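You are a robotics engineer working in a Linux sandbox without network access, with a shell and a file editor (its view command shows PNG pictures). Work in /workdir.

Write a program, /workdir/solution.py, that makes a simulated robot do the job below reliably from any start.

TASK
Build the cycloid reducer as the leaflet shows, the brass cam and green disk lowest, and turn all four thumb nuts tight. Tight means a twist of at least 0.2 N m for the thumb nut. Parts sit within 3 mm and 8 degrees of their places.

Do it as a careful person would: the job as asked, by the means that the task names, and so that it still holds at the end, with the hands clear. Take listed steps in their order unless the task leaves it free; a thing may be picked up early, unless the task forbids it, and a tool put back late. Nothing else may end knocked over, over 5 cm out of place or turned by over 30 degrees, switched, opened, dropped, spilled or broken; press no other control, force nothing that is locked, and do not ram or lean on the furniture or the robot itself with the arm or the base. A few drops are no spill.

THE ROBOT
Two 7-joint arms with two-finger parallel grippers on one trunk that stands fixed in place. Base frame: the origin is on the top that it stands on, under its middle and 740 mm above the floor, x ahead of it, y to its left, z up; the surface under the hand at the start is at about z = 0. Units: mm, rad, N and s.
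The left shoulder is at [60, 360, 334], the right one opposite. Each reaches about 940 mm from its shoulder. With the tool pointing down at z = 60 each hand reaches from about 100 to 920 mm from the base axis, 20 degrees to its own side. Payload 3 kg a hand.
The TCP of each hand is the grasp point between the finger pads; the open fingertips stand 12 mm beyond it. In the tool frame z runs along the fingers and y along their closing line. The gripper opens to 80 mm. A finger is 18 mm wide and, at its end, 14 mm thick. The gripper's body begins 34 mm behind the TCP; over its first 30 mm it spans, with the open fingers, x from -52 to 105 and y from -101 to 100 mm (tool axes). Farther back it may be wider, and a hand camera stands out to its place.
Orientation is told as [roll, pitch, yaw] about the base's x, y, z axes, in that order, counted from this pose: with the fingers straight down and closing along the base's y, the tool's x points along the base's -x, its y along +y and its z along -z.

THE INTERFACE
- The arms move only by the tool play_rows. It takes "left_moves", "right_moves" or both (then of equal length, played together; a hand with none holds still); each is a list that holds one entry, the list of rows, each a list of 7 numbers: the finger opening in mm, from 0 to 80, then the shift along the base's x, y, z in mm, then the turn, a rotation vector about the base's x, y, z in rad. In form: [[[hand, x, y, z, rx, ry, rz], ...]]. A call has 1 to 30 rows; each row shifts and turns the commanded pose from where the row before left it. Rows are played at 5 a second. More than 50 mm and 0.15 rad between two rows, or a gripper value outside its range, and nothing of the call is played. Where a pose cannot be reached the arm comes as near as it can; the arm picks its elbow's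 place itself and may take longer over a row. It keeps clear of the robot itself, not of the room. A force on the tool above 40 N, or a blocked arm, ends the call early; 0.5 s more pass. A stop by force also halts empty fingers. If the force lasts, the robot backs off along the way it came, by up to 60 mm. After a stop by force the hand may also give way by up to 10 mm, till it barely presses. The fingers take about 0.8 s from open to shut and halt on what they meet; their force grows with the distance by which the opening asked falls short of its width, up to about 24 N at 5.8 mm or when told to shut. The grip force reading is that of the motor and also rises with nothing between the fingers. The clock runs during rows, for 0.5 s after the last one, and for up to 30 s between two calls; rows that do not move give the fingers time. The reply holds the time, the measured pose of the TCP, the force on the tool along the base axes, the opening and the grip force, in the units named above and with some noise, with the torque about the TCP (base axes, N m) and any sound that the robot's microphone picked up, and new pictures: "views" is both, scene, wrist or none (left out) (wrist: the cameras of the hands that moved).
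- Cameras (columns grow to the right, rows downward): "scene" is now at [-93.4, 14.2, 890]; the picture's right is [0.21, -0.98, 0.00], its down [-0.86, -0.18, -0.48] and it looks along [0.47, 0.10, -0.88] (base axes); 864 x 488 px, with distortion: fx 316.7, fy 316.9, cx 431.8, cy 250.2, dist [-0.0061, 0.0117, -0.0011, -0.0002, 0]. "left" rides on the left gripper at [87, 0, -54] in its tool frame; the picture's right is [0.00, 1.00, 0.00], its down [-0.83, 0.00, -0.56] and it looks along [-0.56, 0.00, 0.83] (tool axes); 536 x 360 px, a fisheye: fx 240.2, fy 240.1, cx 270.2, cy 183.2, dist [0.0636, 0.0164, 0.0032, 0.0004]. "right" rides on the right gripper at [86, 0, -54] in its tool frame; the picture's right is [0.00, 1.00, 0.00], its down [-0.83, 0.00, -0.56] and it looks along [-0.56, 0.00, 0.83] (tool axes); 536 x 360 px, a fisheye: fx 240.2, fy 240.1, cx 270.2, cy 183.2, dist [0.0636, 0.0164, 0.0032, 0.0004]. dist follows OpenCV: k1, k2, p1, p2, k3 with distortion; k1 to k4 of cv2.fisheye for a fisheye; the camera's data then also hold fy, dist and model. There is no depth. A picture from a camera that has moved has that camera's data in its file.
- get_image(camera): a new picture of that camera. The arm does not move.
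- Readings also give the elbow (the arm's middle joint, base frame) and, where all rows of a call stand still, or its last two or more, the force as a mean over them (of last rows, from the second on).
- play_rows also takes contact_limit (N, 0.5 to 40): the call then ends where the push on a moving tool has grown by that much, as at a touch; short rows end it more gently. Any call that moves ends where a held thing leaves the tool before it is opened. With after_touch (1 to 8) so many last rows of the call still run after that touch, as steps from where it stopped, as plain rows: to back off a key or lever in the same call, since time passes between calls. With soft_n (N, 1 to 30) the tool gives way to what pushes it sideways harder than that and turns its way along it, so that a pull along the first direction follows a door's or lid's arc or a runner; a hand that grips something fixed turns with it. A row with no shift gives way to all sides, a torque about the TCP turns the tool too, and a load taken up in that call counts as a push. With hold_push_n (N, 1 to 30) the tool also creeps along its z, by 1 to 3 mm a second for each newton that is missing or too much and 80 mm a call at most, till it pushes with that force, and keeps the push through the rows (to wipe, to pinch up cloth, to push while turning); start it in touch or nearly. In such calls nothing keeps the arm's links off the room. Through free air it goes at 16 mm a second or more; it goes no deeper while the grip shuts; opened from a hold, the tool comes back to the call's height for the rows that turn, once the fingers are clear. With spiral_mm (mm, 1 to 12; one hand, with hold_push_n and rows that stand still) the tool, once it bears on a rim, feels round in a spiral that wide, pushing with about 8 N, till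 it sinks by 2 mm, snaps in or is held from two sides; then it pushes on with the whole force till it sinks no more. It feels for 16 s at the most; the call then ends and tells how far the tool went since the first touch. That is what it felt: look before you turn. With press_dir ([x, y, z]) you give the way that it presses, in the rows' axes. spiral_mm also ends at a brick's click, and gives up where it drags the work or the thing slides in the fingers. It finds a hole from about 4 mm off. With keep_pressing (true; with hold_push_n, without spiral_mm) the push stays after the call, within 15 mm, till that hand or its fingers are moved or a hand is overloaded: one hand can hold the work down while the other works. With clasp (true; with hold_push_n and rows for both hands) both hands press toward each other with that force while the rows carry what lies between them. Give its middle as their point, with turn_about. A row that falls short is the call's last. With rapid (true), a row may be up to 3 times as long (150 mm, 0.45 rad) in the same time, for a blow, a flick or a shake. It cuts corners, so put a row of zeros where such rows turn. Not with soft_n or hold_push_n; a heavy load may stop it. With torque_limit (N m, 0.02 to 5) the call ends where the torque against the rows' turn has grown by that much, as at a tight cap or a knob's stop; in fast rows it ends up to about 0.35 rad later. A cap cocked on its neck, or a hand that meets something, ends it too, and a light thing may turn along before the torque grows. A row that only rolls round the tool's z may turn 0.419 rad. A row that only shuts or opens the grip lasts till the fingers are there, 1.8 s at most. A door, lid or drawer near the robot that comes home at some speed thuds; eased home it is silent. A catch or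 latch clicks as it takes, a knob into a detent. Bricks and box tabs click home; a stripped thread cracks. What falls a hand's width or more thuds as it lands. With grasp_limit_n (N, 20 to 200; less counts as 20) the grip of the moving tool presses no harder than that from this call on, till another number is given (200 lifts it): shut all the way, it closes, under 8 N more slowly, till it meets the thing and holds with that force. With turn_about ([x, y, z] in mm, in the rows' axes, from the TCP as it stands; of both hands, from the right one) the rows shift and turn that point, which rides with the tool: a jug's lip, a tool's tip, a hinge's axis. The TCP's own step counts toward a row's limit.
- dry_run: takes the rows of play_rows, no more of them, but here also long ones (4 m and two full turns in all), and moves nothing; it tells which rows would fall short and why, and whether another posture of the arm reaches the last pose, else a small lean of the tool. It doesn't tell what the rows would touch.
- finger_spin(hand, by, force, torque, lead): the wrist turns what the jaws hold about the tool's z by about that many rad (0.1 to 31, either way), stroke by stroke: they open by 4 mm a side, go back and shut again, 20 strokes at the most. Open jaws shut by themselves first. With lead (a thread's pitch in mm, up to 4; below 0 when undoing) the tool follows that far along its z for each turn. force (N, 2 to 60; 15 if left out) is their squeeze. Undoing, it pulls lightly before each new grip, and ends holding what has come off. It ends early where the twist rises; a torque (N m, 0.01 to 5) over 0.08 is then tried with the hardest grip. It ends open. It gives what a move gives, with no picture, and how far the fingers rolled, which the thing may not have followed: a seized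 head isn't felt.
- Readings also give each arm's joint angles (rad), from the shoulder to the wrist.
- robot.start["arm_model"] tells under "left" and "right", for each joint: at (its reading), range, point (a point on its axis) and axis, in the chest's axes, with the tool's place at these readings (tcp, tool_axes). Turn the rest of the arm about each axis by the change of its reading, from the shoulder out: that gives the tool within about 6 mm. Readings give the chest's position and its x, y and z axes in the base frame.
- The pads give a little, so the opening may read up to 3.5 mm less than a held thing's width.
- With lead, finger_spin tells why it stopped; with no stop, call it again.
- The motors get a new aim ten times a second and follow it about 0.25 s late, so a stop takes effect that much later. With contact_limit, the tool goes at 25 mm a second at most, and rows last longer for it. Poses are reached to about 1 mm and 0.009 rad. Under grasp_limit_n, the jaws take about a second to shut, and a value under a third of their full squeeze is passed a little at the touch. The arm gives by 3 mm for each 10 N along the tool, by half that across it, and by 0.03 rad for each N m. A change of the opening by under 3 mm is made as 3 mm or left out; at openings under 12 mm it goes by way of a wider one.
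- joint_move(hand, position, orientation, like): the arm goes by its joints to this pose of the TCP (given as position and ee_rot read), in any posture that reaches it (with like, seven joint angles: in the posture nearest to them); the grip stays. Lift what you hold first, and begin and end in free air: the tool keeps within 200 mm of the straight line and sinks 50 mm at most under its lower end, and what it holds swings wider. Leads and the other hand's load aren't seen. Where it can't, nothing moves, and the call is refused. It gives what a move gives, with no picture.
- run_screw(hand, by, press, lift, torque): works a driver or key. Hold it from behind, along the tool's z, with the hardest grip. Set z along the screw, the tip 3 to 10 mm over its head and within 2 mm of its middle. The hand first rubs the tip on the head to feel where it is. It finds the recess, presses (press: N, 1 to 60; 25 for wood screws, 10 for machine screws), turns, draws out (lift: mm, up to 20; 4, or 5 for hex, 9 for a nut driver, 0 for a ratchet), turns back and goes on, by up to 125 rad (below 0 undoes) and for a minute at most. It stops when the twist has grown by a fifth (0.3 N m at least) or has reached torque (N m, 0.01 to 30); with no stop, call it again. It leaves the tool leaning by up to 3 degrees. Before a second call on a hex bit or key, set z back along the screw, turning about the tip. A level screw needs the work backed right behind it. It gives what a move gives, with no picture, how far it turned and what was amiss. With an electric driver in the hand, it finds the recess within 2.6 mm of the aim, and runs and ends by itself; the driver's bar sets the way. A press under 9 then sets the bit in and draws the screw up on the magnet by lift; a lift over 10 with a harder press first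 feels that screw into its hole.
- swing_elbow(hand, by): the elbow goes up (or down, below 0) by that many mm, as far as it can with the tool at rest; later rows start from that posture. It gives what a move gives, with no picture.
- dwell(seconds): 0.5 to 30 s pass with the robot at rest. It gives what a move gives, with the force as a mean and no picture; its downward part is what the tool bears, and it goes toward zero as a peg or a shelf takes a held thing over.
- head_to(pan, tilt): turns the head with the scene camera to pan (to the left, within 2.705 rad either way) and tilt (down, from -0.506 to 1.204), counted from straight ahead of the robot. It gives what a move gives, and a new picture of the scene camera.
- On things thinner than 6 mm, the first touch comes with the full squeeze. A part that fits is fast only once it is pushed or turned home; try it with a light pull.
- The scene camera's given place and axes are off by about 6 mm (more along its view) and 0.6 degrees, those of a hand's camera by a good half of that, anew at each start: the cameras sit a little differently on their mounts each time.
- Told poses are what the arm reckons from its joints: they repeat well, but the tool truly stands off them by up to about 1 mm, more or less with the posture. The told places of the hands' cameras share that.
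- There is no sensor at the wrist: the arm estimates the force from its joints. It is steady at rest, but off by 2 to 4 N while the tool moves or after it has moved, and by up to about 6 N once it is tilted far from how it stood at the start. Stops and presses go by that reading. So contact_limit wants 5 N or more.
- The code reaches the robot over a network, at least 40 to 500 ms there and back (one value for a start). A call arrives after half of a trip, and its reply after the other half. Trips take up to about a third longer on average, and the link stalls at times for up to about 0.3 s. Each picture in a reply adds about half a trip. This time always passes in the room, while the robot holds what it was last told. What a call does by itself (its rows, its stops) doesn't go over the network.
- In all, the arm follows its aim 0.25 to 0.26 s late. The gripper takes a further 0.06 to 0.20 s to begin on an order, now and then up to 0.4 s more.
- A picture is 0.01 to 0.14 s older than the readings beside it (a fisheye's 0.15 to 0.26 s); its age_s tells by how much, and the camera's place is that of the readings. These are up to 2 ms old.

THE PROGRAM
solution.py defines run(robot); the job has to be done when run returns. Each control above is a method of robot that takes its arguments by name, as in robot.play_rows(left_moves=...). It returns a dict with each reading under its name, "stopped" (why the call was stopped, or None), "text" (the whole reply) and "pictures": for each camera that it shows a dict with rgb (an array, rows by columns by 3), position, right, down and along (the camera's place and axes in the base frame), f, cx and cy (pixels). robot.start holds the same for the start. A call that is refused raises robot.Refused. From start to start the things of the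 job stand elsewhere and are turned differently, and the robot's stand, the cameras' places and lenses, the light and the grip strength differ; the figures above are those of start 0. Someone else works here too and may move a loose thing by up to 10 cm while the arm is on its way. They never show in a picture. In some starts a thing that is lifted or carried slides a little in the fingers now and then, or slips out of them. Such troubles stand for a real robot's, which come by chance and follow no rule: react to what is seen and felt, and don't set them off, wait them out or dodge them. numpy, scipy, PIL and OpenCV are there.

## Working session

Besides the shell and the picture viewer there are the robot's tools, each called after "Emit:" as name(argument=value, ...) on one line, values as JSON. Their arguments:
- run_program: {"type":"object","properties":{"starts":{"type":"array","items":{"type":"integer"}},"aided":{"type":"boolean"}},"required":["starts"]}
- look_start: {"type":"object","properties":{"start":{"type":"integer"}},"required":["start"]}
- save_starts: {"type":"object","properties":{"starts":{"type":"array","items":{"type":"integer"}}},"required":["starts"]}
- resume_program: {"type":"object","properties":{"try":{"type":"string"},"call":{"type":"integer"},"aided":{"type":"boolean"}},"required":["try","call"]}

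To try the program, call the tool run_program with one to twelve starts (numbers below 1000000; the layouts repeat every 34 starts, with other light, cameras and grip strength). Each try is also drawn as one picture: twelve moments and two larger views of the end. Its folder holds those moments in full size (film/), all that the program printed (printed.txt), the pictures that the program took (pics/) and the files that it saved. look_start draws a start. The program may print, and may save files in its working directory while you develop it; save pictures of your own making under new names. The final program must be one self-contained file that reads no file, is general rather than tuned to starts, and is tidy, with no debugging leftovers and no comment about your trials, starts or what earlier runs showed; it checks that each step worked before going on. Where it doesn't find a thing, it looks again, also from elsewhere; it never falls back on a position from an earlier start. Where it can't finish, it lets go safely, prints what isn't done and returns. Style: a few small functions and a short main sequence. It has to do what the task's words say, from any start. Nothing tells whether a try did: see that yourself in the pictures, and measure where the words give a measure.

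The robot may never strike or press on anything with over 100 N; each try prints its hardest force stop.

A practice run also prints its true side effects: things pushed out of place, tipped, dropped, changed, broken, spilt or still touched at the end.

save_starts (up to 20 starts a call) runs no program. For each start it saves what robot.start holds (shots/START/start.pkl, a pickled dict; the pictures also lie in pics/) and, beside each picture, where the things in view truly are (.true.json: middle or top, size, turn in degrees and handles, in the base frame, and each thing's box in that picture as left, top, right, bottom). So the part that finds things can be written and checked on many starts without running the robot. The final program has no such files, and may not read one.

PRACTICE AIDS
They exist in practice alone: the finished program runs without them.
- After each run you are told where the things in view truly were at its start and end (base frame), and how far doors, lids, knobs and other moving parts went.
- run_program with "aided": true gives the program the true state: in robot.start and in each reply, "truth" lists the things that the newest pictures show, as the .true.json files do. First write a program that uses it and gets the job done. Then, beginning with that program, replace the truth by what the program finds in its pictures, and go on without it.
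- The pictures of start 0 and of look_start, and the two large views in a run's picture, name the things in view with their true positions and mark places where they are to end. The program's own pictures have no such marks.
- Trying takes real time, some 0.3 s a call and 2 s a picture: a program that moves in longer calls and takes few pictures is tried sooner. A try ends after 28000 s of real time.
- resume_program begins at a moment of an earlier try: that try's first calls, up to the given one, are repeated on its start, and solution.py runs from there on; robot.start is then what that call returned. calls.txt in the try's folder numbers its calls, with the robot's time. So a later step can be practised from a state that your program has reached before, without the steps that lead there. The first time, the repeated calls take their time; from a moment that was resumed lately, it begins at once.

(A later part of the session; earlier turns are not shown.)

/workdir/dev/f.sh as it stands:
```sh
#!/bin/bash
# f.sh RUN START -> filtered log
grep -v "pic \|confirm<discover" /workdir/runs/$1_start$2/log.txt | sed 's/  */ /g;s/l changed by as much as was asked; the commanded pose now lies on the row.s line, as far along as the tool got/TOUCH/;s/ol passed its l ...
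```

Emit:
run_program(starts=[68,87,90,91,94,95,96,97,98,99], aided=false)

```text
start 68: the program ran to its end; ended at 1888 s after 725 calls; force stops 1, the hardest at 40 N; side effects: none; picture: runs/048_start68/film.png
truly, at the start (base frame, mm): ring roller middle [474.0, -75.0, 11.0], turned -143.0 degrees; ring roller middle [381.0, 250.0, 11.0], turned 65.0 degrees; ring roller middle [483.0, -258.0, 11.0], turned 158.0 degrees; ring roller middle [174.0, -188.0, 11.0], turned 86.0 degrees; ring roller middle [186.0, 186.0, 11.0], turned -83.0 degrees; ring roller middle [138.0, 151.0, 11.0], turned 52.0 degrees; ring roller middle [202.0, 67.0, 11.0], turned -37.0 degrees; ring roller middle [514.0, 67.0, 11.0], turned 7.0 degrees; brass cam middle [202.0, 590.0, 5.0], turned 43.0 degrees; lobed disk middle [354.0, 548.0, 4.0], turned -170.0 degrees; steel cam middle [478.0, 193.0, 5.0], turned 58.0 degrees; lobed disk middle [247.0, 388.0, 4.0], turned -9.0 degrees; output flange middle [418.0, 49.0, 25.0], turned 168.0 degrees; ball bearing middle [91.0, -165.0, 6.0], turned -36.0 degrees; spider cover middle [419.0, 356.0, 4.0], turned -168.0 degrees; thumb nut middle [262.0, -329.0, 6.0], turned -37.0 degrees
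truly, at the end (base frame, mm): ring roller middle [270.0, 190.0, 89.0], turned -110.0 degrees; ring roller middle [254.0, 150.0, 89.0], turned -25.0 degrees; ring roller middle [270.0, 110.0, 89.0], turned -180.0 degrees; ring roller middle [350.0, 190.0, 89.0], turned 52.0 degrees; ring roller middle [366.0, 150.0, 89.0], turned -30.0 degrees; ring roller middle [310.0, 94.0, 89.0], turned -145.0 degrees; ring roller middle [350.0, 110.0, 89.0], turned 92.0 degrees; lobed disk middle [309.0, 146.0, 82.0], turned 64.0 degrees; lobed disk middle [311.0, 155.0, 91.0], turned 64.0 degrees; output flange middle [310.0, 151.0, 105.0], turned 168.0 degrees; ball bearing middle [310.0, 150.0, 108.0], turned -102.0 degrees; spider cover middle [309.0, 150.0, 107.0], turned 90.0 degrees; thumb nut middle [253.0, 207.0, 117.0], turned -100.0 degrees; thumb nut middle [367.0, 207.0, 117.0], turned -83.0 degrees; thumb nut middle [253.0, 93.0, 117.0], turned 28.0 degrees; thumb nut middle [367.0, 93.0, 117.0], turned -172.0 degrees
The reducer is built and tight.
calls 725 cpu 126

start 87: the program ran to its end; ended at 1991 s after 742 calls; force stops 0; side effects: none; picture: runs/048_start87/film.png
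truly, at the start (base frame, mm): ring roller middle [369.0, -94.0, 11.0], turned 123.0 degrees; ring roller middle [192.0, 82.0, 11.0], turned -69.0 degrees; ring roller middle [274.0, -366.0, 11.0], turned 24.0 degrees; ring roller middle [464.0, -401.0, 11.0], turned 2.0 degrees; ring roller middle [497.0, 17.0, 11.0], turned -50.0 degrees; ring roller middle [145.0, -70.0, 11.0], turned 37.0 degrees; ring roller middle [473.0, -262.0, 11.0], turned 42.0 degrees; ring roller middle [194.0, -73.0, 11.0], turned -99.0 degrees; brass cam middle [162.0, 221.0, 5.0], turned 156.0 degrees; lobed disk middle [288.0, 254.0, 4.0], turned -47.0 degrees; steel cam middle [190.0, 36.0, 5.0], turned 166.0 degrees; lobed disk middle [250.0, 525.0, 4.0], turned 174.0 degrees; output flange middle [443.0, -72.0, 25.0], turned 176.0 degrees; ball bearing middle [642.0, -380.0, 6.0], turned 8.0 degrees; spider cover middle [464.0, 289.0, 4.0], turned -104.0 degrees; thumb nut middle [93.0, -210.0, 6.0], turned -67.0 degrees
truly, at the end (base frame, mm): ring roller middle [310.0, -6.0, 89.0], turned 156.0 degrees; ring roller middle [350.0, 89.0, 89.0], turned -1.0 degrees; ring roller middle [310.0, 106.0, 89.0], turned -100.0 degrees; ring roller middle [271.0, 90.0, 89.0], turned 80.0 degrees; ring roller middle [271.0, 10.0, 89.0], turned -28.0 degrees; ring roller middle [350.0, 10.0, 89.0], turned 74.0 degrees; ring roller middle [254.0, 50.0, 89.0], turned 98.0 degrees; ring roller middle [366.0, 50.0, 89.0], turned -18.0 degrees; lobed disk middle [311.0, 49.0, 82.0], turned -141.0 degrees; lobed disk middle [311.0, 54.0, 91.0], turned 64.0 degrees; output flange middle [311.0, 49.0, 105.0], turned 167.0 degrees; ball bearing middle [310.0, 49.0, 108.0], turned 64.0 degrees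; spider cover middle [310.0, 50.0, 107.0], turned -90.0 degrees; thumb nut middle [253.0, -7.0, 117.0], turned -80.0 degrees; thumb nut middle [367.0, 107.0, 117.0], turned -149.0 degrees; thumb nut middle [367.0, -7.0, 117.0], turned -61.0 degrees
The reducer is built and tight.
calls 742 cpu 149

start 90: the program ran to its end; ended at 1988 s after 693 calls; force stops 1, the hardest at 40 N; side effects: none; picture: runs/048_start90/film.png
truly, at the start (base frame, mm): ring roller middle [198.0, 159.0, 11.0], turned -40.0 degrees; ring roller middle [367.0, -207.0, 11.0], turned -166.0 degrees; ring roller middle [369.0, -156.0, 11.0], turned 92.0 degrees; ring roller middle [189.0, 92.0, 11.0], turned -160.0 degrees; ring roller middle [386.0, -323.0, 11.0], turned -174.0 degrees; ring roller middle [214.0, -41.0, 11.0], turned 150.0 degrees; ring roller middle [186.0, 17.0, 11.0], turned 164.0 degrees; ring roller middle [238.0, -337.0, 11.0], turned 132.0 degrees; brass cam middle [493.0, 90.0, 5.0], turned -122.0 degrees; lobed disk middle [219.0, 258.0, 4.0], turned 119.0 degrees; steel cam middle [129.0, 63.0, 5.0], turned 117.0 degrees; lobed disk middle [510.0, 405.0, 4.0], turned 49.0 degrees; output flange middle [457.0, -149.0, 25.0], turned 71.0 degrees; ball bearing middle [96.0, -96.0, 6.0], turned 9.0 degrees; spider cover middle [414.0, 222.0, 4.0], turned 32.0 degrees; thumb nut middle [596.0, -245.0, 6.0], turned -118.0 degrees
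truly, at the end (base frame, mm): ring roller middle [310.0, -6.0, 89.0], turned -29.0 degrees; ring roller middle [270.0, 11.0, 89.0], turned -178.0 degrees; ring roller middle [350.0, 11.0, 89.0], turned 149.0 degrees; ring roller middle [366.0, 50.0, 89.0], turned -104.0 degrees; ring roller middle [270.0, 90.0, 89.0], turned -73.0 degrees; ring roller middle [310.0, 106.0, 89.0], turned -75.0 degrees; ring roller middle [254.0, 50.0, 89.0], turned -118.0 degrees; ring roller middle [349.0, 90.0, 89.0], turned 132.0 degrees; lobed disk middle [309.0, 45.0, 82.0], turned 64.0 degrees; lobed disk middle [311.0, 55.0, 91.0], turned 64.0 degrees; output flange middle [312.0, 50.0, 105.0], turned 115.0 degrees; ball bearing middle [311.0, 50.0, 108.0], turned 21.0 degrees; spider cover middle [311.0, 50.0, 107.0], turned 0.0 degrees; thumb nut middle [367.0, 107.0, 117.0], turned -99.0 degrees; thumb nut middle [367.0, -7.0, 117.0], turned 8.0 degrees; thumb nut middle [253.0, -7.0, 117.0], turned 96.0 degrees
Trying again: the nut is gone.
The reducer is built and tight.
calls 693 cpu 146

start 91: the program ran to its end; ended at 2132 s after 767 calls; force stops 1, the hardest at 45 N; side effects: none; picture: runs/048_start91/film.png
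truly, at the start (base frame, mm): ring roller middle [120.0, -21.0, 11.0], turned 142.0 degrees; ring roller middle [459.0, 153.0, 11.0], turned 22.0 degrees; ring roller middle [208.0, -3.0, 11.0], turned -82.0 degrees; ring roller middle [305.0, -427.0, 11.0], turned 74.0 degrees; ring roller middle [391.0, -201.0, 11.0], turned 1.0 degrees; ring roller middle [522.0, -40.0, 11.0], turned -3.0 degrees; ring roller middle [351.0, -150.0, 11.0], turned 17.0 degrees; ring roller middle [449.0, -341.0, 11.0], turned 84.0 degrees; brass cam middle [367.0, 240.0, 5.0], turned -103.0 degrees; lobed disk middle [209.0, 247.0, 4.0], turned 71.0 degrees; steel cam middle [514.0, 106.0, 5.0], turned 82.0 degrees; lobed disk middle [221.0, 470.0, 4.0], turned -59.0 degrees; output flange middle [425.0, -140.0, 25.0], turned -90.0 degrees; ball bearing middle [411.0, -261.0, 6.0], turned -117.0 degrees; spider cover middle [450.0, -13.0, 4.0], turned -175.0 degrees; thumb nut middle [551.0, -286.0, 6.0], turned -60.0 degrees
truly, at the end (base frame, mm): ring roller middle [310.0, 106.0, 89.0], turned 164.0 degrees; ring roller middle [366.0, 50.0, 89.0], turned 26.0 degrees; ring roller middle [254.0, 50.0, 89.0], turned -14.0 degrees; ring roller middle [350.0, 90.0, 89.0], turned -9.0 degrees; ring roller middle [270.0, 10.0, 89.0], turned -9.0 degrees; ring roller middle [350.0, 10.0, 89.0], turned 66.0 degrees; ring roller middle [310.0, -6.0, 89.0], turned 96.0 degrees; ring roller middle [270.0, 90.0, 89.0], turned 153.0 degrees; lobed disk middle [308.0, 47.0, 82.0], turned 12.0 degrees; lobed disk middle [311.0, 51.0, 91.0], turned -88.0 degrees; output flange middle [311.0, 51.0, 105.0], turned -91.0 degrees; ball bearing middle [311.0, 50.0, 108.0], turned -114.0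 degrees; spider cover middle [311.0, 50.0, 107.0], turned 90.0 degrees; thumb nut middle [367.0, 107.0, 117.0], turned -47.0 degrees; thumb nut middle [253.0, 107.0, 117.0], turned -31.0 degrees; thumb nut middle [253.0, -7.0, 117.0], turned -87.0 degrees
Trying again: the part slipped out of the fingers.
Trying again: the part slipped out of the fingers.
The reducer is built and tight.
calls 767 cpu 175

start 94: the program ran to its end; ended at 2123 s after 815 calls; force stops 0; side effects: none; picture: runs/048_start94/film.png
truly, at the start (base frame, mm): ring roller middle [445.0, -288.0, 11.0], turned -113.0 degrees; ring roller middle [302.0, -415.0, 17.0], turned -119.0 degrees; ring roller middle [430.0, -377.0, 11.0], turned -27.0 degrees; ring roller middle [393.0, -319.0, 11.0], turned 76.0 degrees; ring roller middle [328.0, -557.0, 11.0], turned -63.0 degrees; ring roller middle [191.0, -212.0, 11.0], turned -37.0 degrees; ring roller middle [433.0, -249.0, 11.0], turned -9.0 degrees; ring roller middle [168.0, -126.0, 11.0], turned -104.0 degrees; brass cam middle [410.0, 105.0, 5.0], turned 4.0 degrees; lobed disk middle [126.0, -27.0, 4.0], turned 62.0 degrees; steel cam middle [105.0, 217.0, 5.0], turned 173.0 degrees; lobed disk middle [288.0, 122.0, 4.0], turned 43.0 degrees; output flange middle [469.0, -52.0, 25.0], turned 159.0 degrees; ball bearing middle [483.0, -613.0, 6.0], turned 58.0 degrees; spider cover middle [522.0, 154.0, 4.0], turned -179.0 degrees; thumb nut middle [301.0, -496.0, 6.0], turned -140.0 degrees
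truly, at the end (base frame, mm): ring roller middle [310.0, -94.0, 89.0], turned -96.0 degrees; ring roller middle [349.0, -110.0, 89.0], turned -5.0 degrees; ring roller middle [310.0, -206.0, 89.0], turned 77.0 degrees; ring roller middle [270.0, -190.0, 89.0], turned -160.0 degrees; ring roller middle [366.0, -150.0, 89.0], turned -29.0 degrees; ring roller middle [254.0, -150.0, 89.0], turned 175.0 degrees; lobed disk middle [308.0, -153.0, 82.0], turned 13.0 degrees; lobed disk middle [310.0, -146.0, 91.0], turned 65.0 degrees; output flange middle [310.0, -151.0, 105.0], turned -141.0 degrees; ball bearing middle [310.0, -151.0, 108.0], turned 122.0 degrees; spider cover middle [310.0, -150.0, 107.0], turned 180.0 degrees; thumb nut middle [253.0, -207.0, 117.0], turned -116.0 degrees; thumb nut middle [367.0, -207.0, 117.0], turned 113.0 degrees; thumb nut middle [253.0, -93.0, 117.0], turned -64.0 degrees; thumb nut middle [367.0, -93.0, 117.0], turned 135.0 degrees
Trying again: the roller is gone.
Trying again: the part slipped out of the fingers.
Trying again: the part slipped out of the fingers.
Trying again: the part slipped out of the fingers.
The reducer is built and tight.
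calls 815 cpu 209

start 95: the program ran to its end; ended at 2824 s after 1239 calls; force stops 1, the hardest at 40 N; side effects: none; picture: runs/048_start95/film.png
truly, at the start (base frame, mm): ring roller middle [175.0, -140.0, 11.0], turned -114.0 degrees; ring roller middle [249.0, -24.0, 11.0], turned 9.0 degrees; ring roller middle [439.0, -194.0, 11.0], turned 20.0 degrees; ring roller middle [556.0, -332.0, 11.0], turned -158.0 degrees; ring roller middle [280.0, -182.0, 17.0], turned -149.0 degrees; ring roller middle [313.0, -24.0, 11.0], turned 112.0 degrees; ring roller middle [284.0, -237.0, 17.0], turned 151.0 degrees; ring roller middle [503.0, -21.0, 11.0], turned 117.0 degrees; brass cam middle [434.0, 90.0, 5.0], turned 102.0 degrees; lobed disk middle [150.0, 112.0, 4.0], turned 0.0 degrees; steel cam middle [433.0, 156.0, 5.0], turned 52.0 degrees; lobed disk middle [384.0, 583.0, 4.0], turned -108.0 degrees; output flange middle [407.0, -89.0, 25.0], turned 120.0 degrees; ball bearing middle [184.0, -11.0, 6.0], turned 89.0 degrees; spider cover middle [453.0, 336.0, 4.0], turned 91.0 degrees; thumb nut middle [385.0, -220.0, 6.0], turned -82.0 degrees
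truly, at the end (base frame, mm): ring roller middle [310.0, 44.0, 89.0], turned -91.0 degrees; ring roller middle [310.0, 156.0, 89.0], turned 42.0 degrees; ring roller middle [350.0, 140.0, 89.0], turned 69.0 degrees; ring roller middle [270.0, 139.0, 89.0], turned -89.0 degrees; ring roller middle [350.0, 60.0, 89.0], turned -178.0 degrees; ring roller middle [254.0, 100.0, 89.0], turned 114.0 degrees; ring roller middle [270.0, 60.0, 89.0], turned 162.0 degrees; ring roller middle [366.0, 100.0, 89.0], turned 46.0 degrees; lobed disk middle [311.0, 96.0, 82.0], turned 116.0 degrees; lobed disk middle [309.0, 102.0, 91.0], turned -141.0 degrees; output flange middle [310.0, 101.0, 105.0], turned 116.0 degrees; ball bearing middle [310.0, 101.0, 108.0], turned 93.0 degrees; spider cover middle [310.0, 101.0, 107.0], turned 90.0 degrees; thumb nut middle [367.0, 43.0, 117.0], turned -101.0 degrees; thumb nut middle [253.0, 43.0, 117.0], turned 4.0 degrees; thumb nut middle [367.0, 157.0, 117.0], turned 165.0 degrees
Trying again: the roller is gone.
Trying again: the part slipped out of the fingers.
The reducer is built and tight.
calls 1239 cpu 276

start 96: the program ran to its end; ended at 1571 s after 795 calls; force stops 0; side effects: none; picture: runs/048_start96/film.png
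truly, at the start (base frame, mm): ring roller middle [464.0, 116.0, 11.0], turned 43.0 degrees; ring roller middle [178.0, 189.0, 11.0], turned -157.0 degrees; ring roller middle [467.0, 71.0, 11.0], turned -137.0 degrees; ring roller middle [326.0, -331.0, 11.0], turned -4.0 degrees; ring roller middle [197.0, 84.0, 11.0], turned 1.0 degrees; ring roller middle [464.0, -41.0, 11.0], turned -153.0 degrees; ring roller middle [512.0, -207.0, 11.0], turned -111.0 degrees; ring roller middle [371.0, -85.0, 11.0], turned 81.0 degrees; brass cam middle [509.0, 366.0, 5.0], turned 42.0 degrees; lobed disk middle [235.0, 372.0, 4.0], turned 90.0 degrees; steel cam middle [362.0, 382.0, 5.0], turned -92.0 degrees; lobed disk middle [328.0, 504.0, 4.0], turned 103.0 degrees; output flange middle [124.0, -16.0, 25.0], turned 145.0 degrees; ball bearing middle [403.0, -280.0, 6.0], turned 35.0 degrees; spider cover middle [482.0, 218.0, 4.0], turned 90.0 degrees; thumb nut middle [408.0, -36.0, 6.0], turned 68.0 degrees
truly, at the end (base frame, mm): ring roller middle [254.0, 150.0, 89.0], turned 43.0 degrees; ring roller middle [310.0, 206.0, 89.0], turned -45.0 degrees; ring roller middle [350.0, 110.0, 89.0], turned -104.0 degrees; ring roller middle [350.0, 190.0, 89.0], turned 53.0 degrees; ring roller middle [310.0, 94.0, 89.0], turned 33.0 degrees; ring roller middle [271.0, 190.0, 89.0], turned -118.0 degrees; ring roller middle [270.0, 110.0, 89.0], turned -111.0 degrees; ring roller middle [366.0, 150.0, 89.0], turned 103.0 degrees; brass cam middle [310.0, 147.0, 83.0], turned -88.0 degrees; lobed disk middle [307.0, 147.0, 89.0], turned 14.0 degrees; steel cam middle [362.0, 382.0, 5.0], turned -92.0 degrees; lobed disk middle [328.0, 504.0, 4.0], turned 103.0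 degrees; output flange middle [124.0, -16.0, 25.0], turned 145.0 degrees; ball bearing middle [403.0, -280.0, 6.0], turned 35.0 degrees; spider cover middle [482.0, 218.0, 4.0], turned 90.0 degrees; thumb nut middle [408.0, -36.0, 6.0], turned 68.0 degrees
Trying again: the roller is gone.
Trying again: the green disk is not on its seat.
Not done: the green disk did not go in. Still to fit: green disk, steel cam, yellow disk, flange, bearing, cover, nut, nut, nut, nut. No nut is tight yet.
calls 795 cpu 452

start 97: the program ran to its end; ended at 2121 s after 775 calls; force stops 0; side effects: none; picture: runs/048_start97/film.png
truly, at the start (base frame, mm): ring roller middle [288.0, 39.0, 11.0], turned -97.0 degrees; ring roller middle [534.0, -131.0, 11.0], turned -58.0 degrees; ring roller middle [279.0, -119.0, 17.0], turned 162.0 degrees; ring roller middle [175.0, 22.0, 11.0], turned -153.0 degrees; ring roller middle [212.0, 224.0, 11.0], turned -139.0 degrees; ring roller middle [449.0, 180.0, 11.0], turned 95.0 degrees; ring roller middle [95.0, -149.0, 11.0], turned -90.0 degrees; ring roller middle [433.0, -277.0, 11.0], turned 27.0 degrees; brass cam middle [438.0, 564.0, 5.0], turned -81.0 degrees; lobed disk middle [105.0, 167.0, 4.0], turned -174.0 degrees; steel cam middle [494.0, 43.0, 5.0], turned -147.0 degrees; lobed disk middle [254.0, 483.0, 4.0], turned 42.0 degrees; output flange middle [399.0, -62.0, 25.0], turned -78.0 degrees; ball bearing middle [456.0, -172.0, 6.0], turned 127.0 degrees; spider cover middle [429.0, 372.0, 4.0], turned -59.0 degrees; thumb nut middle [256.0, -277.0, 6.0], turned 80.0 degrees
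truly, at the end (base frame, mm): ring roller middle [254.0, 150.0, 89.0], turned -41.0 degrees; ring roller middle [310.0, 94.0, 89.0], turned -68.0 degrees; ring roller middle [366.0, 150.0, 89.0], turned -109.0 degrees; ring roller middle [270.0, 110.0, 89.0], turned 115.0 degrees; ring roller middle [350.0, 111.0, 89.0], turned -176.0 degrees; ring roller middle [350.0, 190.0, 89.0], turned -68.0 degrees; ring roller middle [270.0, 189.0, 89.0], turned 84.0 degrees; lobed disk middle [312.0, 147.0, 82.0], turned 168.0 degrees; lobed disk middle [308.0, 152.0, 91.0], turned -144.0 degrees; output flange middle [310.0, 149.0, 105.0], turned -92.0 degrees; ball bearing middle [310.0, 149.0, 108.0], turned 171.0 degrees; spider cover middle [310.0, 150.0, 107.0], turned -90.0 degrees; thumb nut middle [253.0, 93.0, 117.0], turned -120.0 degrees; thumb nut middle [367.0, 207.0, 117.0], turned 132.0 degrees; thumb nut middle [367.0, 93.0, 117.0], turned 116.0 degrees; thumb nut middle [253.0, 207.0, 117.0], turned -135.0 degrees
Trying again: the roller is gone.
The reducer is built and tight.
calls 775 cpu 190

start 98: the program ran to its end; ended at 2121 s after 764 calls; force stops 0; side effects: none; picture: runs/048_start98/film.png
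truly, at the start (base frame, mm): ring roller middle [182.0, 51.0, 11.0], turned -92.0 degrees; ring roller middle [420.0, -106.0, 11.0], turned -169.0 degrees; ring roller middle [140.0, 5.0, 11.0], turned 44.0 degrees; ring roller middle [494.0, -158.0, 11.0], turned -94.0 degrees; ring roller middle [383.0, -268.0, 11.0], turned -84.0 degrees; ring roller middle [486.0, -314.0, 11.0], turned 44.0 degrees; ring roller middle [439.0, -285.0, 11.0], turned -145.0 degrees; ring roller middle [487.0, -105.0, 11.0], turned 27.0 degrees; brass cam middle [180.0, -84.0, 5.0], turned 127.0 degrees; lobed disk middle [153.0, 175.0, 4.0], turned -40.0 degrees; steel cam middle [448.0, 118.0, 5.0], turned -160.0 degrees; lobed disk middle [242.0, 451.0, 4.0], turned 6.0 degrees; output flange middle [461.0, -18.0, 25.0], turned -87.0 degrees; ball bearing middle [562.0, -247.0, 6.0], turned -19.0 degrees; spider cover middle [412.0, 402.0, 4.0], turned 103.0 degrees; thumb nut middle [456.0, -227.0, 6.0], turned 110.0 degrees
truly, at the end (base frame, mm): ring roller middle [310.0, -6.0, 89.0], turned 8.0 degrees; ring roller middle [366.0, 50.0, 89.0], turned -146.0 degrees; ring roller middle [254.0, 50.0, 89.0], turned 10.0 degrees; ring roller middle [270.0, 90.0, 89.0], turned -38.0 degrees; ring roller middle [270.0, 10.0, 89.0], turned -85.0 degrees; ring roller middle [350.0, 90.0, 89.0], turned 55.0 degrees; ring roller middle [350.0, 10.0, 89.0], turned -88.0 degrees; ring roller middle [310.0, 106.0, 89.0], turned 8.0 degrees; lobed disk middle [310.0, 49.0, 82.0], turned -89.0 degrees; lobed disk middle [311.0, 54.0, 91.0], turned 65.0 degrees; output flange middle [311.0, 49.0, 105.0], turned -89.0 degrees; ball bearing middle [311.0, 49.0, 108.0], turned 26.0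 degrees; spider cover middle [311.0, 50.0, 107.0], turned 90.0 degrees; thumb nut middle [367.0, 107.0, 117.0], turned 94.0 degrees; thumb nut middle [367.0, -7.0, 117.0], turned 148.0 degrees; thumb nut middle [253.0, -7.0, 117.0], turned -157.0 degrees
Trying again: the roller is gone.
Trying again: the steel cam is not quite where it was.
Trying again: the part slipped out of the fingers.
Trying again: the part slipped out of the fingers.
The reducer is built and tight.
calls 764 cpu 172

start 99: the program ran to its end; ended at 1956 s after 689 calls; force stops 0; side effects: none; picture: runs/048_start99/film.png
truly, at the start (base frame, mm): ring roller middle [242.0, -30.0, 11.0], turned 45.0 degrees; ring roller middle [197.0, -291.0, 11.0], turned 32.0 degrees; ring roller middle [268.0, -283.0, 11.0], turned -11.0 degrees; ring roller middle [388.0, -361.0, 17.0], turned 60.0 degrees; ring roller middle [330.0, -26.0, 11.0], turned -20.0 degrees; ring roller middle [375.0, -263.0, 11.0], turned -52.0 degrees; ring roller middle [449.0, -162.0, 11.0], turned 144.0 degrees; ring roller middle [213.0, -578.0, 11.0], turned -44.0 degrees; brass cam middle [422.0, -76.0, 5.0], turned 60.0 degrees; lobed disk middle [138.0, 2.0, 4.0], turned -96.0 degrees; steel cam middle [368.0, 74.0, 5.0], turned -74.0 degrees; lobed disk middle [167.0, 196.0, 4.0], turned 2.0 degrees; output flange middle [161.0, -136.0, 25.0], turned -21.0 degrees; ball bearing middle [510.0, -581.0, 6.0], turned -126.0 degrees; spider cover middle [479.0, 136.0, 4.0], turned -91.0 degrees; thumb nut middle [488.0, -371.0, 6.0], turned 12.0 degrees
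truly, at the end (base frame, mm): ring roller middle [310.0, -206.0, 89.0], turned -36.0 degrees; ring roller middle [350.0, -110.0, 89.0], turned 80.0 degrees; ring roller middle [310.0, -94.0, 89.0], turned 151.0 degrees; ring roller middle [350.0, -189.0, 89.0], turned 27.0 degrees; ring roller middle [254.0, -150.0, 89.0], turned 27.0 degrees; ring roller middle [366.0, -150.0, 89.0], turned 95.0 degrees; ring roller middle [270.0, -190.0, 89.0], turned -172.0 degrees; ring roller middle [271.0, -111.0, 89.0], turned 125.0 degrees; lobed disk middle [309.0, -154.0, 82.0], turned 65.0 degrees; lobed disk middle [309.0, -146.0, 91.0], turned 116.0 degrees; output flange middle [309.0, -151.0, 105.0], turned -89.0 degrees; ball bearing middle [309.0, -151.0, 108.0], turned -58.0 degrees; spider cover middle [310.0, -151.0, 107.0], turned -90.0 degrees; thumb nut middle [367.0, -93.0, 117.0], turned 28.0 degrees; thumb nut middle [253.0, -207.0, 117.0], turned -116.0 degrees; thumb nut middle [367.0, -207.0, 117.0], turned 118.0 degrees
The reducer is built and tight.
calls 689 cpu 126
```

```bash
cd /workdir; dev/f.sh 048 96 | sed -n '/install GREEN/,$p' | grep -v "joint_move\|close_in" | cut -c1-170 | head -70
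```

```text
 > install GREEN DISK call 333
 > grasp right green disk [ 235.4 374.5 0. ] tilt 0.00 grip [0] polar [742.5 74.4 17. 111.1 0. -0. ] call 337
 fit confirm<notice steel cam 0.46 [ 0.2 0.7 -0. -0. 0. -1.7] at [362.8 382.6 -0. ]
 feel_to [-0.1 0.6 -0.1 -0.3 -0.3 -0.1] r [ 259.2 355.1 51.9] F [ 1.1 0.5 0.1] w 45.9 el 42 
 feel_to [ 0.4 0.3 -0.2 -0.2 -0.3 -0. ] r [ 259.7 355.2 26.7] F [-0.2 -0.1 0.7] w 45.9 el 42 
 feel_to [-0.2 0.2 0. -0.2 -0.3 -0. ] r [ 259.1 355.1 16.9] F [-0.3 0.4 0.3] w 45.9 el 38 
 grip r [ 259.1 355.1 16.8] F [-0.3 0.5 0.3] w 35.4 el 38 
 fit inspect green disk 0.57 [-0.5 -0.5 -1. -0.3 -0.2 -0.7] at [ -0.2 -31.1 17.7]
 fit inspect green disk 0.69 [-0.2 -0. -0.3 -0.1 -0. -0.5] at [ -0.2 -31.2 17.9]
 fit inspect green disk 0.78 [ 0. 0.2 0.1 0.2 -0.1 0. ] at [ -0. -31.1 17.8]
 fit true_seat BASE 0.78 [-0.8 -0.5 -0.2 0. 0.1 0.5] at [309.7 150.2 -0.8]
 feel_to [-0.5 0.1 -0.2 -0.1 -0.1 -0.4] r [ 296.7 118.8 108.9] F [ 1.4 0.2 -0.5] w 35.4 el 26 
 best_of check_seat green disk [3]/9
 fit check_seat green disk 0.45 [ 0.3 -0.1 -0.4 1.4 1.6 0.8] at [ 309.6 147. 85.8]
 best_of check_seat green disk [3]/9
 fit check_seat green disk 0.41 [ 0.3 -0.3 -0.4 1.1 1.3 0.4] at [ 309.5 147.1 85.8]
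 best_of check_seat green disk [3]/9
 fit check_seat green disk 0.39 [ 0.1 -0. 0. 1.1 1.5 0.2] at [ 309.8 147.1 86.2]
!! Trying again: the green disk is not on its seat.
 > install GREEN DISK call 374
 tilted green disk 0.63 [283. -97.4 -3.3] tilt 0.05 call 395
 tilted green disk 0.11 [282.8 -78. 4.2] tilt 0.30 call 395
 tilted green disk 0.10 [276.6 -89.7 -7.1] tilt 0.72 call 395
 tilted green disk 0.08 [296.4 -84.5 9.5] tilt 1.61 call 395
 > grasp right nut [ 384.1 -164.4 -0. ] tilt 0.00 grip [0] polar [378.8 31.1 14.5 -0.5 0. -0. ] call 396
 feel_to [ 0.2 -0.9 0.6 -0.4 -0.3 0. ] r [ 384.2 -163.9 50.1] F [ 0. 0.6 -1. ] w 38.8 el 21 
 feel_to [ 0. -0.8 0.8 -0.1 -0.3 -0.2] r [ 383.8 -164.1 25.3] F [ 0.3 0.5 -0.2] w 38.8 el 21 
 feel_to [-0.3 -0.6 0.7 -0.1 -0.3 -0.2] r [ 383.5 -163.9 15.2] F [ 0.5 0.5 0. ] w 38.8 el 20 
 grip r [ 383.5 -163.9 15.3] F [ 0.5 0.5 0.3] w 24.5 el 20 
 fit inspect nut 0.72 [ 0.2 -0.1 -0.3 0.3 0.6 1.1] at [-0.8 -0.2 15.6]
 fit inspect nut 1.00 [ 0. 0.3 -0.2 0.2 0.9 0.4] at [-4.6 0.1 17.8]
 > put_aside tilt 0.01 call 408
 feel_to [ 0.3 -0.5 0.3 0.1 -0. -0.3] r [ 399.9 -134.1 16.8] F [ 0.1 0.7 0.4] w 24.5 el 20 
 < install cpu 41
 > install GREEN DISK call 414
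 > grasp right nut [ 400. -129.3 0. ] tilt 0.00 grip [0] polar [411.1 34.2 14.5 -6.3 -0. 0. ] call 416
 feel_to [ 0.3 -0.4 0.1 -0.1 0.2 -0.3] r [ 400.7 -133.5 49.6] F [ 0.4 1.6 -0.3] w 38.8 el 1 
 feel_to [ 0.6 0.2 -0.1 -0.1 0.3 0.1] r [ 400.7 -133.5 24.4] F [ 0.7 0.5 -0.3] w 38.8 el 2 
 feel_to [ 0.3 -0.1 0. -0.1 0.3 0.1] r [ 400.4 -133.8 14.5] F [ 0.4 0.5 -0.1] w 38.8 el 3 
 grip r [ 400.4 -133.8 14.5] F [ 0.4 0.4 0. ] w 25.2 el 3 
 fit inspect nut 0.73 [ 0.5 0.1 -0.3 0.9 0.3 -0.8] at [-0.5 0.1 14.8]
 fit inspect nut 0.88 [ 0. -0.1 0.1 0.5 -0.7 -0.6] at [-3.5 0.1 16.6]
 > put_aside tilt 0.02 call 427
 feel_to [ 0.2 -0.3 -0.5 -0. 0. 0.2] r [ 398.5 -132.3 14.9] F [ 1. 1. -0.9] w 25.2 el 5 
 > install GREEN DISK call 433
 > grasp right nut [ 400. -129.3 0. ] tilt 0.00 grip [0] polar [411.1 34.2 14.5 25.6 -0. 0. ] call 434
 feel_to [-0.3 -0.4 -0.3 -0.3 0. 0.1] r [ 399.8 -133. 49.2] F [ 2.2 0.4 -0.9] w 39.1 el 7 
 feel_to [ 0.1 0.2 -0.2 -0.3 0. 0.1] r [ 400.2 -132.6 24.3] F [-0.1 0.1 -1.1] w 39.1 el 6 
 feel_to [ 0.2 -0.1 -0.2 -0.3 0. 0.1] r [ 400.3 -132.9 14.3] F [ 0.3 0.2 -0.9] w 39.1 el 6 
 grip r [ 400.3 -132.9 14.3] F [ 0.4 0.3 -0.9] w 24.5 el 6 
 fit inspect nut 0.70 [ 0.4 -0.4 -0.3 -0. 0.3 1.5] at [-0.3 -0.4 14.6]
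 fit inspect nut 1.00 [ 0.4 0.4 -0.4 0.4 -0.9 0.5] at [-2.8 -0.2 16. ]
 > put_aside tilt 0.00 call 446
 feel_to [-0. -0.3 -0.3 -0.1 -0. -0.3] r [ 401. -132. 14.3] F [ 0.5 1. 0.1] w 24.5 el 8 TOUCH
 > install GREEN DISK call 452
 > grasp right nut [ 400. -129.3 0. ] tilt 0.00 grip [0] polar [411.1 34.2 14.5 -42.3 -0. 0. ] call 453
 fit confirm<notice bearing 0.48 [ 0.2 -0.2 -0. -0. -0. 0. ] at [ 403. -278.1 0. ]
 feel_to [ 0.3 -0.5 0. -0.2 -0.1 -0.2] r [ 400.6 -132.3 49.5] F [ 0. 1.3 -0.5] w 38.4 el 9 
 feel_to [ 0.7 0.2 0.4 -0.1 -0.1 -0.3] r [ 400.9 -131.9 24.9] F [ 0.4 0.6 -0.1] w 38.4 el 9 
 feel_to [ 0.3 0.4 -0.4 -0.1 -0.1 -0.3] r [ 400.5 -131.7 14.1] F [ 0.6 0.7 -0.9] w 38.4 el 8 
 grip r [ 400.5 -131.8 15. ] F [ 0.4 0.7 -0.1] w 24.8 el 8 
 fit inspect nut 0.76 [ 0.6 0.1 -0.7 -0.7 0.8 -0.8] at [-0.1 -0.2 15.8]
 > put_aside tilt 0.00 call 465
 feel_to [ 0.5 0.1 0.9 -0.1 0. -0. ] r [ 400. -129.2 15.2] F [ 1.1 0.6 1.5] w 24.8 el 14 
 > install GREEN DISK call 471
 > grasp right nut [ 400. -129.3 0. ] tilt 0.00 grip [0] polar [411.1 34.2 14.5 51.8 -0. 0. ] call 472
 feel_to [ 0.4 -0.7 -0.1 0.1 0.1 -0.1] r [ 402.6 -130.3 49.4] F [ 0.2 0.3 -0.6] w 38.8 el 7 
 feel_to [ 0.9 -0.6 0.4 0.1 0.1 -0.2] r [ 403.1 -130.2 24.9] F [ 0.4 1.6 -0.4] w 38.8 el 9 
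 feel_to [ 0.5 -0.5 0.4 0.1 0.1 -0.2] r [ 402.7 -130.1 14.9] F [-0.4 1.8 -0.4] w 38.8 el 8 
 grip r [ 402.7 -130.1 15. ] F [-0.5 1.8 -0.3] w 24.5 el 8 
```

```bash
cd /workdir; for s in 68 90 91 95; do echo == $s; W=230 dev/f.sh 048 $s | grep -B6 -A4 "HIT" | grep -v joint_move| cut -c1-230; done
```

```text
== 68
 grip l [ 366.6 574.4 16.7] F [ 0.9 -1.2 0.9] w 35.2 el 1 
 fit inspect green disk 0.65 [-0.6 -0. -0.7 0.1 -0. -0.3] at [ 0.3 -31. 17.4]
 fit inspect green disk 0.68 [-0.1 -0. -0.2 -0.5 -0.1 -0. ] at [ 0.3 -31.1 17.6]
 fit inspect green disk 0.76 [-0.2 0.3 0. -0.3 -0. -0. ] at [ 0.7 -31.1 17.4]
 fit true_seat BASE 0.62 [-0.1 -0.5 -0.3 -0. -0.1 0. ] at [309.5 149.5 -0.4]
 feel_to [ 0.5 -0.3 6.3 0.1 0.1 -0.1] l [ 322.8 118. 115.4] F [ 1.1 -0.1 -2.8] w 35.2 el 19 TOUCH
 press_in l [ 324.9 119.8 107.4] F [-1.1 -1.1 -0.3] w 35.2 el 10 HIT 40 N 
 best_of check_seat green disk [0]/9
 fit check_seat green disk 0.89 [ 0.1 -0. 0.4 -0.4 0. -0.8] at [ 309.3 146.4 78. ]
 > install STEEL CAM call 341
== 90
 > grasp left nut [364.9 -97. -0. ] tilt 0.00 grip [0] polar [549.3 -56.3 14.5 70.6 -0. -0. ] call 459
 feel_to [ 0.1 0.8 -2.1 0.3 0.6 -0.6] l [364.2 -95.6 47.4] F [-1.3 -0.5 0.3] w 38.6 el 4 
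 fit confirm<close_in nut 0.96 [-0.5 -0.3 -0. 0. 0. -0.8] at [363.6 -96.2 -0. ]
 fit confirm<close_in nut 0.95 [ 0.2 0.1 -0. 0. -0. 0.1] at [363.8 -96.3 -0. ]
 feel_to [ 0.5 1.2 -1.9 0.4 0.6 -0.4] l [364.3 -95.1 22.6] F [-0.2 0.3 1. ] w 38.6 el 5 
 feel_to [ 0.2 0.7 -1.5 0.4 0.7 -0.6] l [364. -95.6 13. ] F [ 1.4 -1.1 3.4] w 38.6 el 5 
 grip l [365.3 -94.5 12.8] F [ 0.2 -0.4 0.9] w 24.6 el 5 HIT 40 N 
 fit inspect nut 0.54 [-0.5 1. -0.1 -0.1 0.4 0.9] at [ 0.2 -1.1 13. ]
 fit inspect nut 0.64 [ 0.2 0.8 -0.2 -0.2 0.5 0. ] at [ 1.7 -0.4 12.2]
 fit inspect nut 0.93 [ 0.1 1.1 -0.4 0.1 -0.2 -1.5] at [-0.4 -0.1 13.4]
 fit true_seat BASE 0.90 [ 0.6 0.3 -0.5 0. 0. 0.1] at [310.9 50.5 -0.6]
== 91
 fit confirm<close_in cover 0.95 [ 0.1 -0.1 -0.1 0. -0. -0. ] at [450.2 -12.2 -0. ]
 fit confirm<close_in cover 0.77 [ 0.1 0. -0.1 -0. -0. 0. ] at [450.2 -12.3 -0.1]
 feel_to [ 0.1 0.4 0.3 0.1 -0.1 -0.1] l [455.5 -64.7 24. ] F [-1.1 1.7 2. ] w 23.9 el 4 
 feel_to [ 0.1 0.2 0.4 0.1 -0.1 -0.1] l [455.5 -64.9 14.1] F [-0.9 0.4 2. ] w 23.9 el 3 
 grip l [455.5 -65. 14.2] F [-0.6 0.2 2.6] w 17.7 el 3 
 fit inspect cover 0.95 [ 0.6 -0.1 -0.1 0.1 -0.3 0.2] at [52.3 -0.4 14.3]
 move FAILED <follow l [401.1 -47.8 198. ] F [-0.2 -1. 0.9] w 0.0 el 1 HIT 45 N  [0.859, 0.12, 0.021, 2.314, -0.051, 0.653, -0.616]
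!! Trying again: the part slipped out of the fingers.
 > install COVER call 500
 > grasp left cover [ 484.4 25.8 0. ] tilt 0.00 grip [0] polar [585.5 -35.6 15.6 73.6 6.9 -12.6] call 505
 feel_to [-0.5 -0.1 -0.4 -0.3 0.1 0.1] l [ 529.3 19.3 49.4] F [ 0.4 1.1 0.3] w 23.9 el 23 
== 95
```

```bash
cd /workdir; grep "    pic " runs/048_start96/log.txt | awk '$2>=355 && $2<=396' | tr '\n' ' '; cat dev/pk.py; python3 dev/pk.py 3 1 0,0,536,360 048_start96:$(grep "    pic " runs/048_start96/log.txt | awk '$2>=362 && $2<=395 {printf "%s%s",s,$2; s=","}')
```

```text
    pic 359 right     pic 364 right     pic 367 right     pic 374 right     pic 379 right     pic 384 right     pic 387 right     pic 391 right     pic 395 right import cv2,glob,sys,numpy as np
# pk.py cols scale x0,y0,x1,y1 RUN_startN:call ...   -> pics/a.png ; call = program call number as in log.txt
c,k=int(sys.argv[1]),float(sys.argv[2]); box=list(map(int,sys.argv[3].split(','))); ims=[]
for a in sys.argv[4:]:
    run,calls=a.split(':'); d=f'/workdir/runs/{run}'
    L=[l.split()[1] for l in open(d+'/log.txt') if l.startswith('    pic ')]
    fs=[f for f in sorted(glob.glob(d+'/pics/*.png')) if '/000_' not in f]
    for n in calls.split(','):
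        f=fs[L.index(n)]; print(n,f)
        i=cv2.resize(np.clip(cv2.imread(f)[box[1]:box[3],box[0]:box[2]]*1.3,0,255).astype('uint8'),None,fx=k,fy=k,interpolation=cv2.INTER_CUBIC)
        cv2.putText(i,f'{run}:{n}',(5,15),0,.5,(0,255,255),1); ims.append(i)
while len(ims)%c: ims.append(ims[0]*0)
cv2.imwrite('/workdir/pics/a.png',np.vstack([np.hstack(ims[i:i+c]) for i in range(0,len(ims),c)]))
364 /workdir/runs/048_start96/pics/407_right.png
367 /workdir/runs/048_start96/pics/410_right.png
374 /workdir/runs/048_start96/pics/417_right.png
379 /workdir/runs/048_start96/pics/423_right.png
384 /workdir/runs/048_start96/pics/428_right.png
387 /workdir/runs/048_start96/pics/431_right.png
391 /workdir/runs/048_start96/pics/435_right.png
395 /workdir/runs/048_start96/pics/439_right.png
```

View /workdir/pics/a.png

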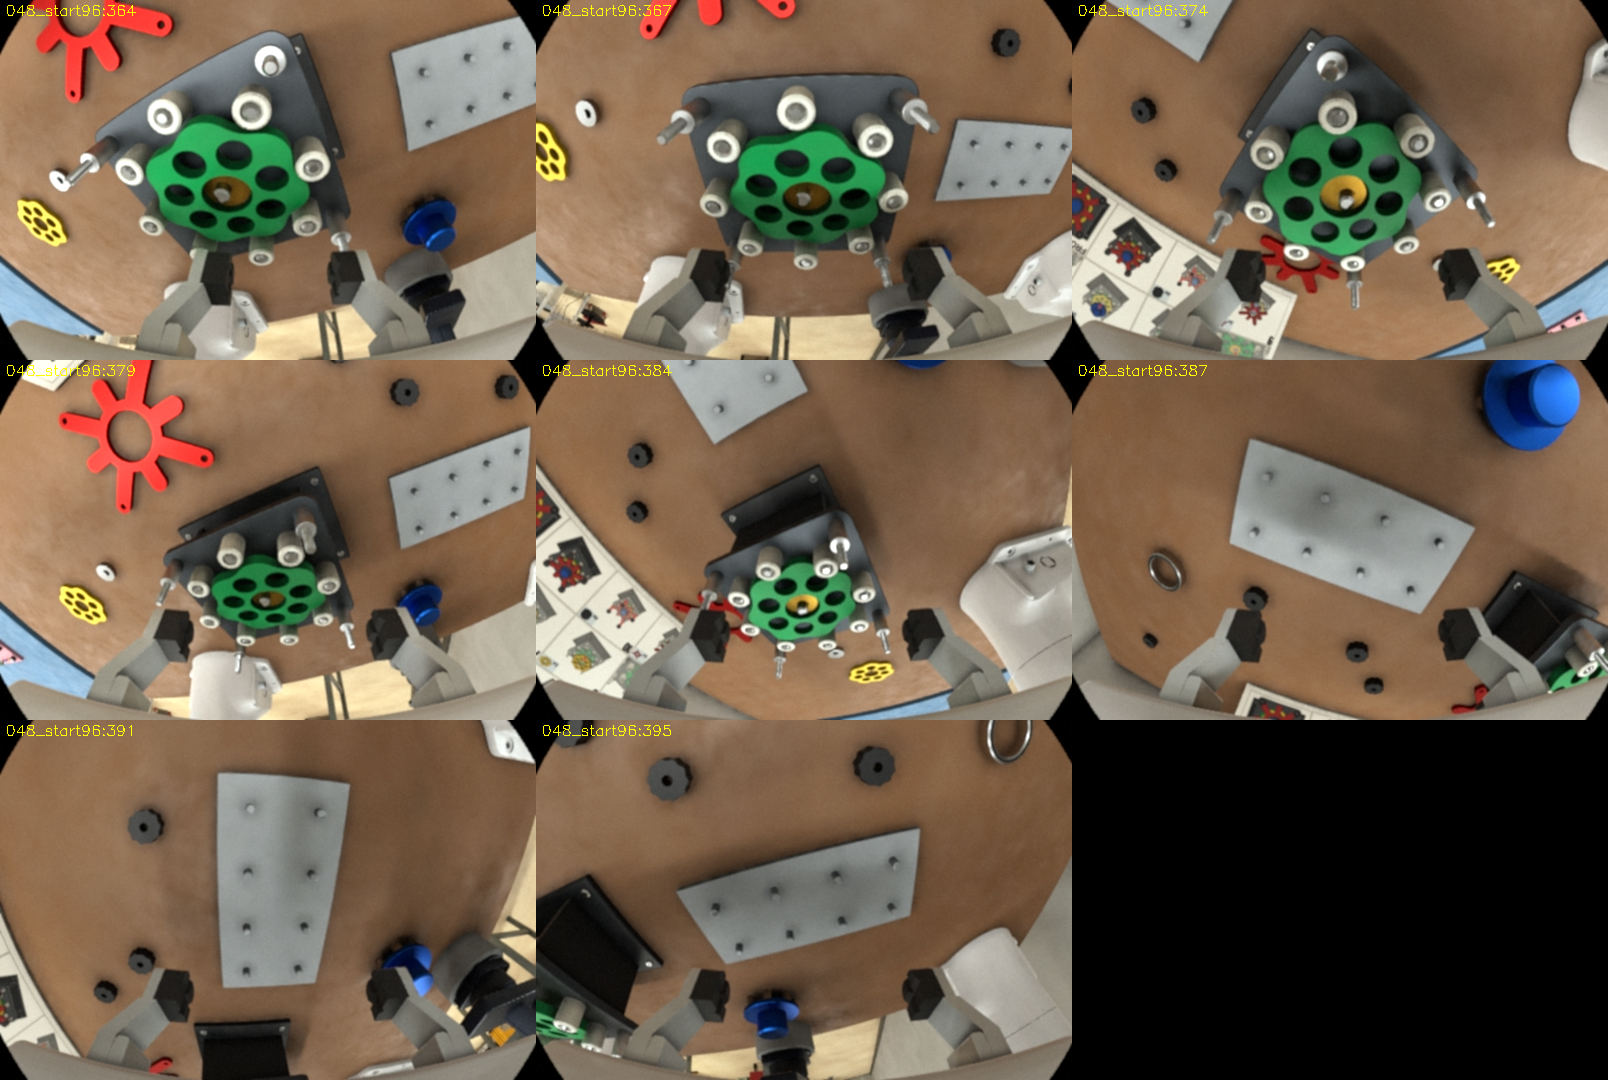

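```bash
cd /workdir; grep -n "40 N\|passed its limit" runs/048_start95/log.txt runs/048_start95/calls.txt | head; dev/f.sh 048 95 | grep "install\|!!\|tilted\|FAILED\|grasp\|put_aside\|SOUND" | cut -c1-150 | sed -n '16,75p'
```

```text
 SOUND None
 move FAILED <follow r [ 376.5 15.3 151.5] F [ 1.4 0.2 0.7] w 0.0 el 7 stopped in row 8 (right hand): the held thing left the tool; the commanded pose
!! Trying again: the part slipped out of the fingers.
 > install ROLLER call 220
 > grasp left roller [ 284.6 -236.7 6.1] tilt 0.00 grip [0] polar [637.4 -69.4 26.1 -31.9 -0. -0. ] call 229
 > install ROLLER call 251
 > grasp right roller [ 555. -331.2 0. ] tilt 0.00 grip [0] polar [495.7 3.3 20. -3.3 -0. -0. ] call 255
 > install ROLLER call 280
 > grasp right lying roller [511.4 -15.5 0. ] tilt 0.00 grip [1] polar [570.4 37.2 13.5 -74. -0. -0. ] call 281
 > put_aside tilt 1.44 call 293
 > install ROLLER call 299
 > grasp right lying roller [ 498.2 25.4 0. ] tilt 0.00 grip [1] polar [580.5 41.4 13.5 130.9 -0. -0. ] call 305
 > put_aside tilt 1.57 call 318
 > install ROLLER call 329
 > grasp left lying roller [ 499.2 1. 0. ] tilt 0.00 grip [1] polar [567.8 -39. 13.5 119.7 0. -0. ] call 338
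 > put_aside tilt 1.57 call 349
 > install ROLLER call 356
 > grasp right lying roller [ 499. 39.4 0. ] tilt 0.00 grip [1] polar [ 594.3 42. 13.5 -117.4 -0. -0. ] call 362
 > put_aside tilt 1.57 call 374
 > install ROLLER call 382
 > grasp left lying roller [500.1 -17.4 0. ] tilt 0.00 grip [1] polar [580.4 -40.3 13.5 117.9 -0. 0. ] call 392
 > put_aside tilt 1.57 call 403
 > install ROLLER call 410
 > grasp right lying roller [464.5 -0.3 -0. ] tilt 0.00 grip [1] polar [542.7 41.9 13.5 16.3 0. -0. ] call 417
 > put_aside tilt 1.57 call 429
 > install ROLLER call 436
 > grasp right lying roller [ 499.1 41.5 0. ] tilt 0.00 grip [1] polar [ 591.9 42.5 13.5 130.2 0. 0. ] call 443
 > put_aside tilt 1.57 call 455
 > install ROLLER call 467
 > grasp left lying roller [498.7 2.7 -0. ] tilt 0.00 grip [1] polar [567.2 -38.9 13.5 100.7 0. -0. ] call 478
 > put_aside tilt 1.58 call 489
 > install ROLLER call 496
 > grasp right lying roller [500.5 19.6 -0. ] tilt 0.00 grip [1] polar [581.1 41.1 13.5 50.6 -0. -0. ] call 502
 > put_aside tilt 1.53 call 515
 > install ROLLER call 523
 > grasp left lying roller [ 498.2 40.7 0. ] tilt 0.00 grip [1] polar [543.5 -35.8 13.5 104.8 0. -0. ] call 532
 > put_aside tilt 1.59 call 543
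 > install ROLLER call 549
 > grasp right lying roller [ 500.1 20. 0. ] tilt 0.00 grip [1] polar [ 582.5 40.6 13.5 -112.4 -0. -0. ] call 556
 > put_aside tilt 1.57 call 568
 > install ROLLER call 579
 > grasp left lying roller [ 459.3 21.9 0. ] tilt 0.00 grip [1] polar [525.8 -40.4 13.5 24.3 0. 0. ] call 586
 > put_aside tilt 1.57 call 597
 > install ROLLER call 604
 > grasp right lying roller [499.8 -22.4 0. ] tilt 0.00 grip [1] polar [556.2 37.3 13.5 -98.3 -0. -0. ] call 610
 > put_aside tilt 1.57 call 622
 > install ROLLER call 628
 > grasp left lying roller [ 499.4 1. 0. ] tilt 0.00 grip [1] polar [569.9 -39.1 13.5 70.6 -0. 0. ] call 640
 > put_aside tilt 1.57 call 651
 > install ROLLER call 658
 > grasp right lying roller [ 502.9 29. 0. ] tilt 0.00 grip [1] polar [591.3 41.1 13.5 -95.5 -0. -0. ] call 663
 > put_aside tilt 1.57 call 675
 > install ROLLER call 681
 > grasp right lying roller [ 504.5 4.9 0. ] tilt 0.00 grip [1] polar [574.6 39.8 15.6 51.1 -17.1 -1.8] call 691
 > put_aside tilt 1.57 call 702
 > install ROLLER call 710
 > grasp right lying roller [ 458.7 1.9 0. ] tilt 0.00 grip [0] polar [543.8 42.3 16.3 -43.7 -1.1 45.8] call 716
 > put_aside tilt 0.25 call 729
 > install ROLLER call 738
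 > grasp right roller [ 498. 25.7 0. ] tilt 0.00 grip [0] polar [583.6 41.4 20. -63.9 0. 0. ] call 750
```

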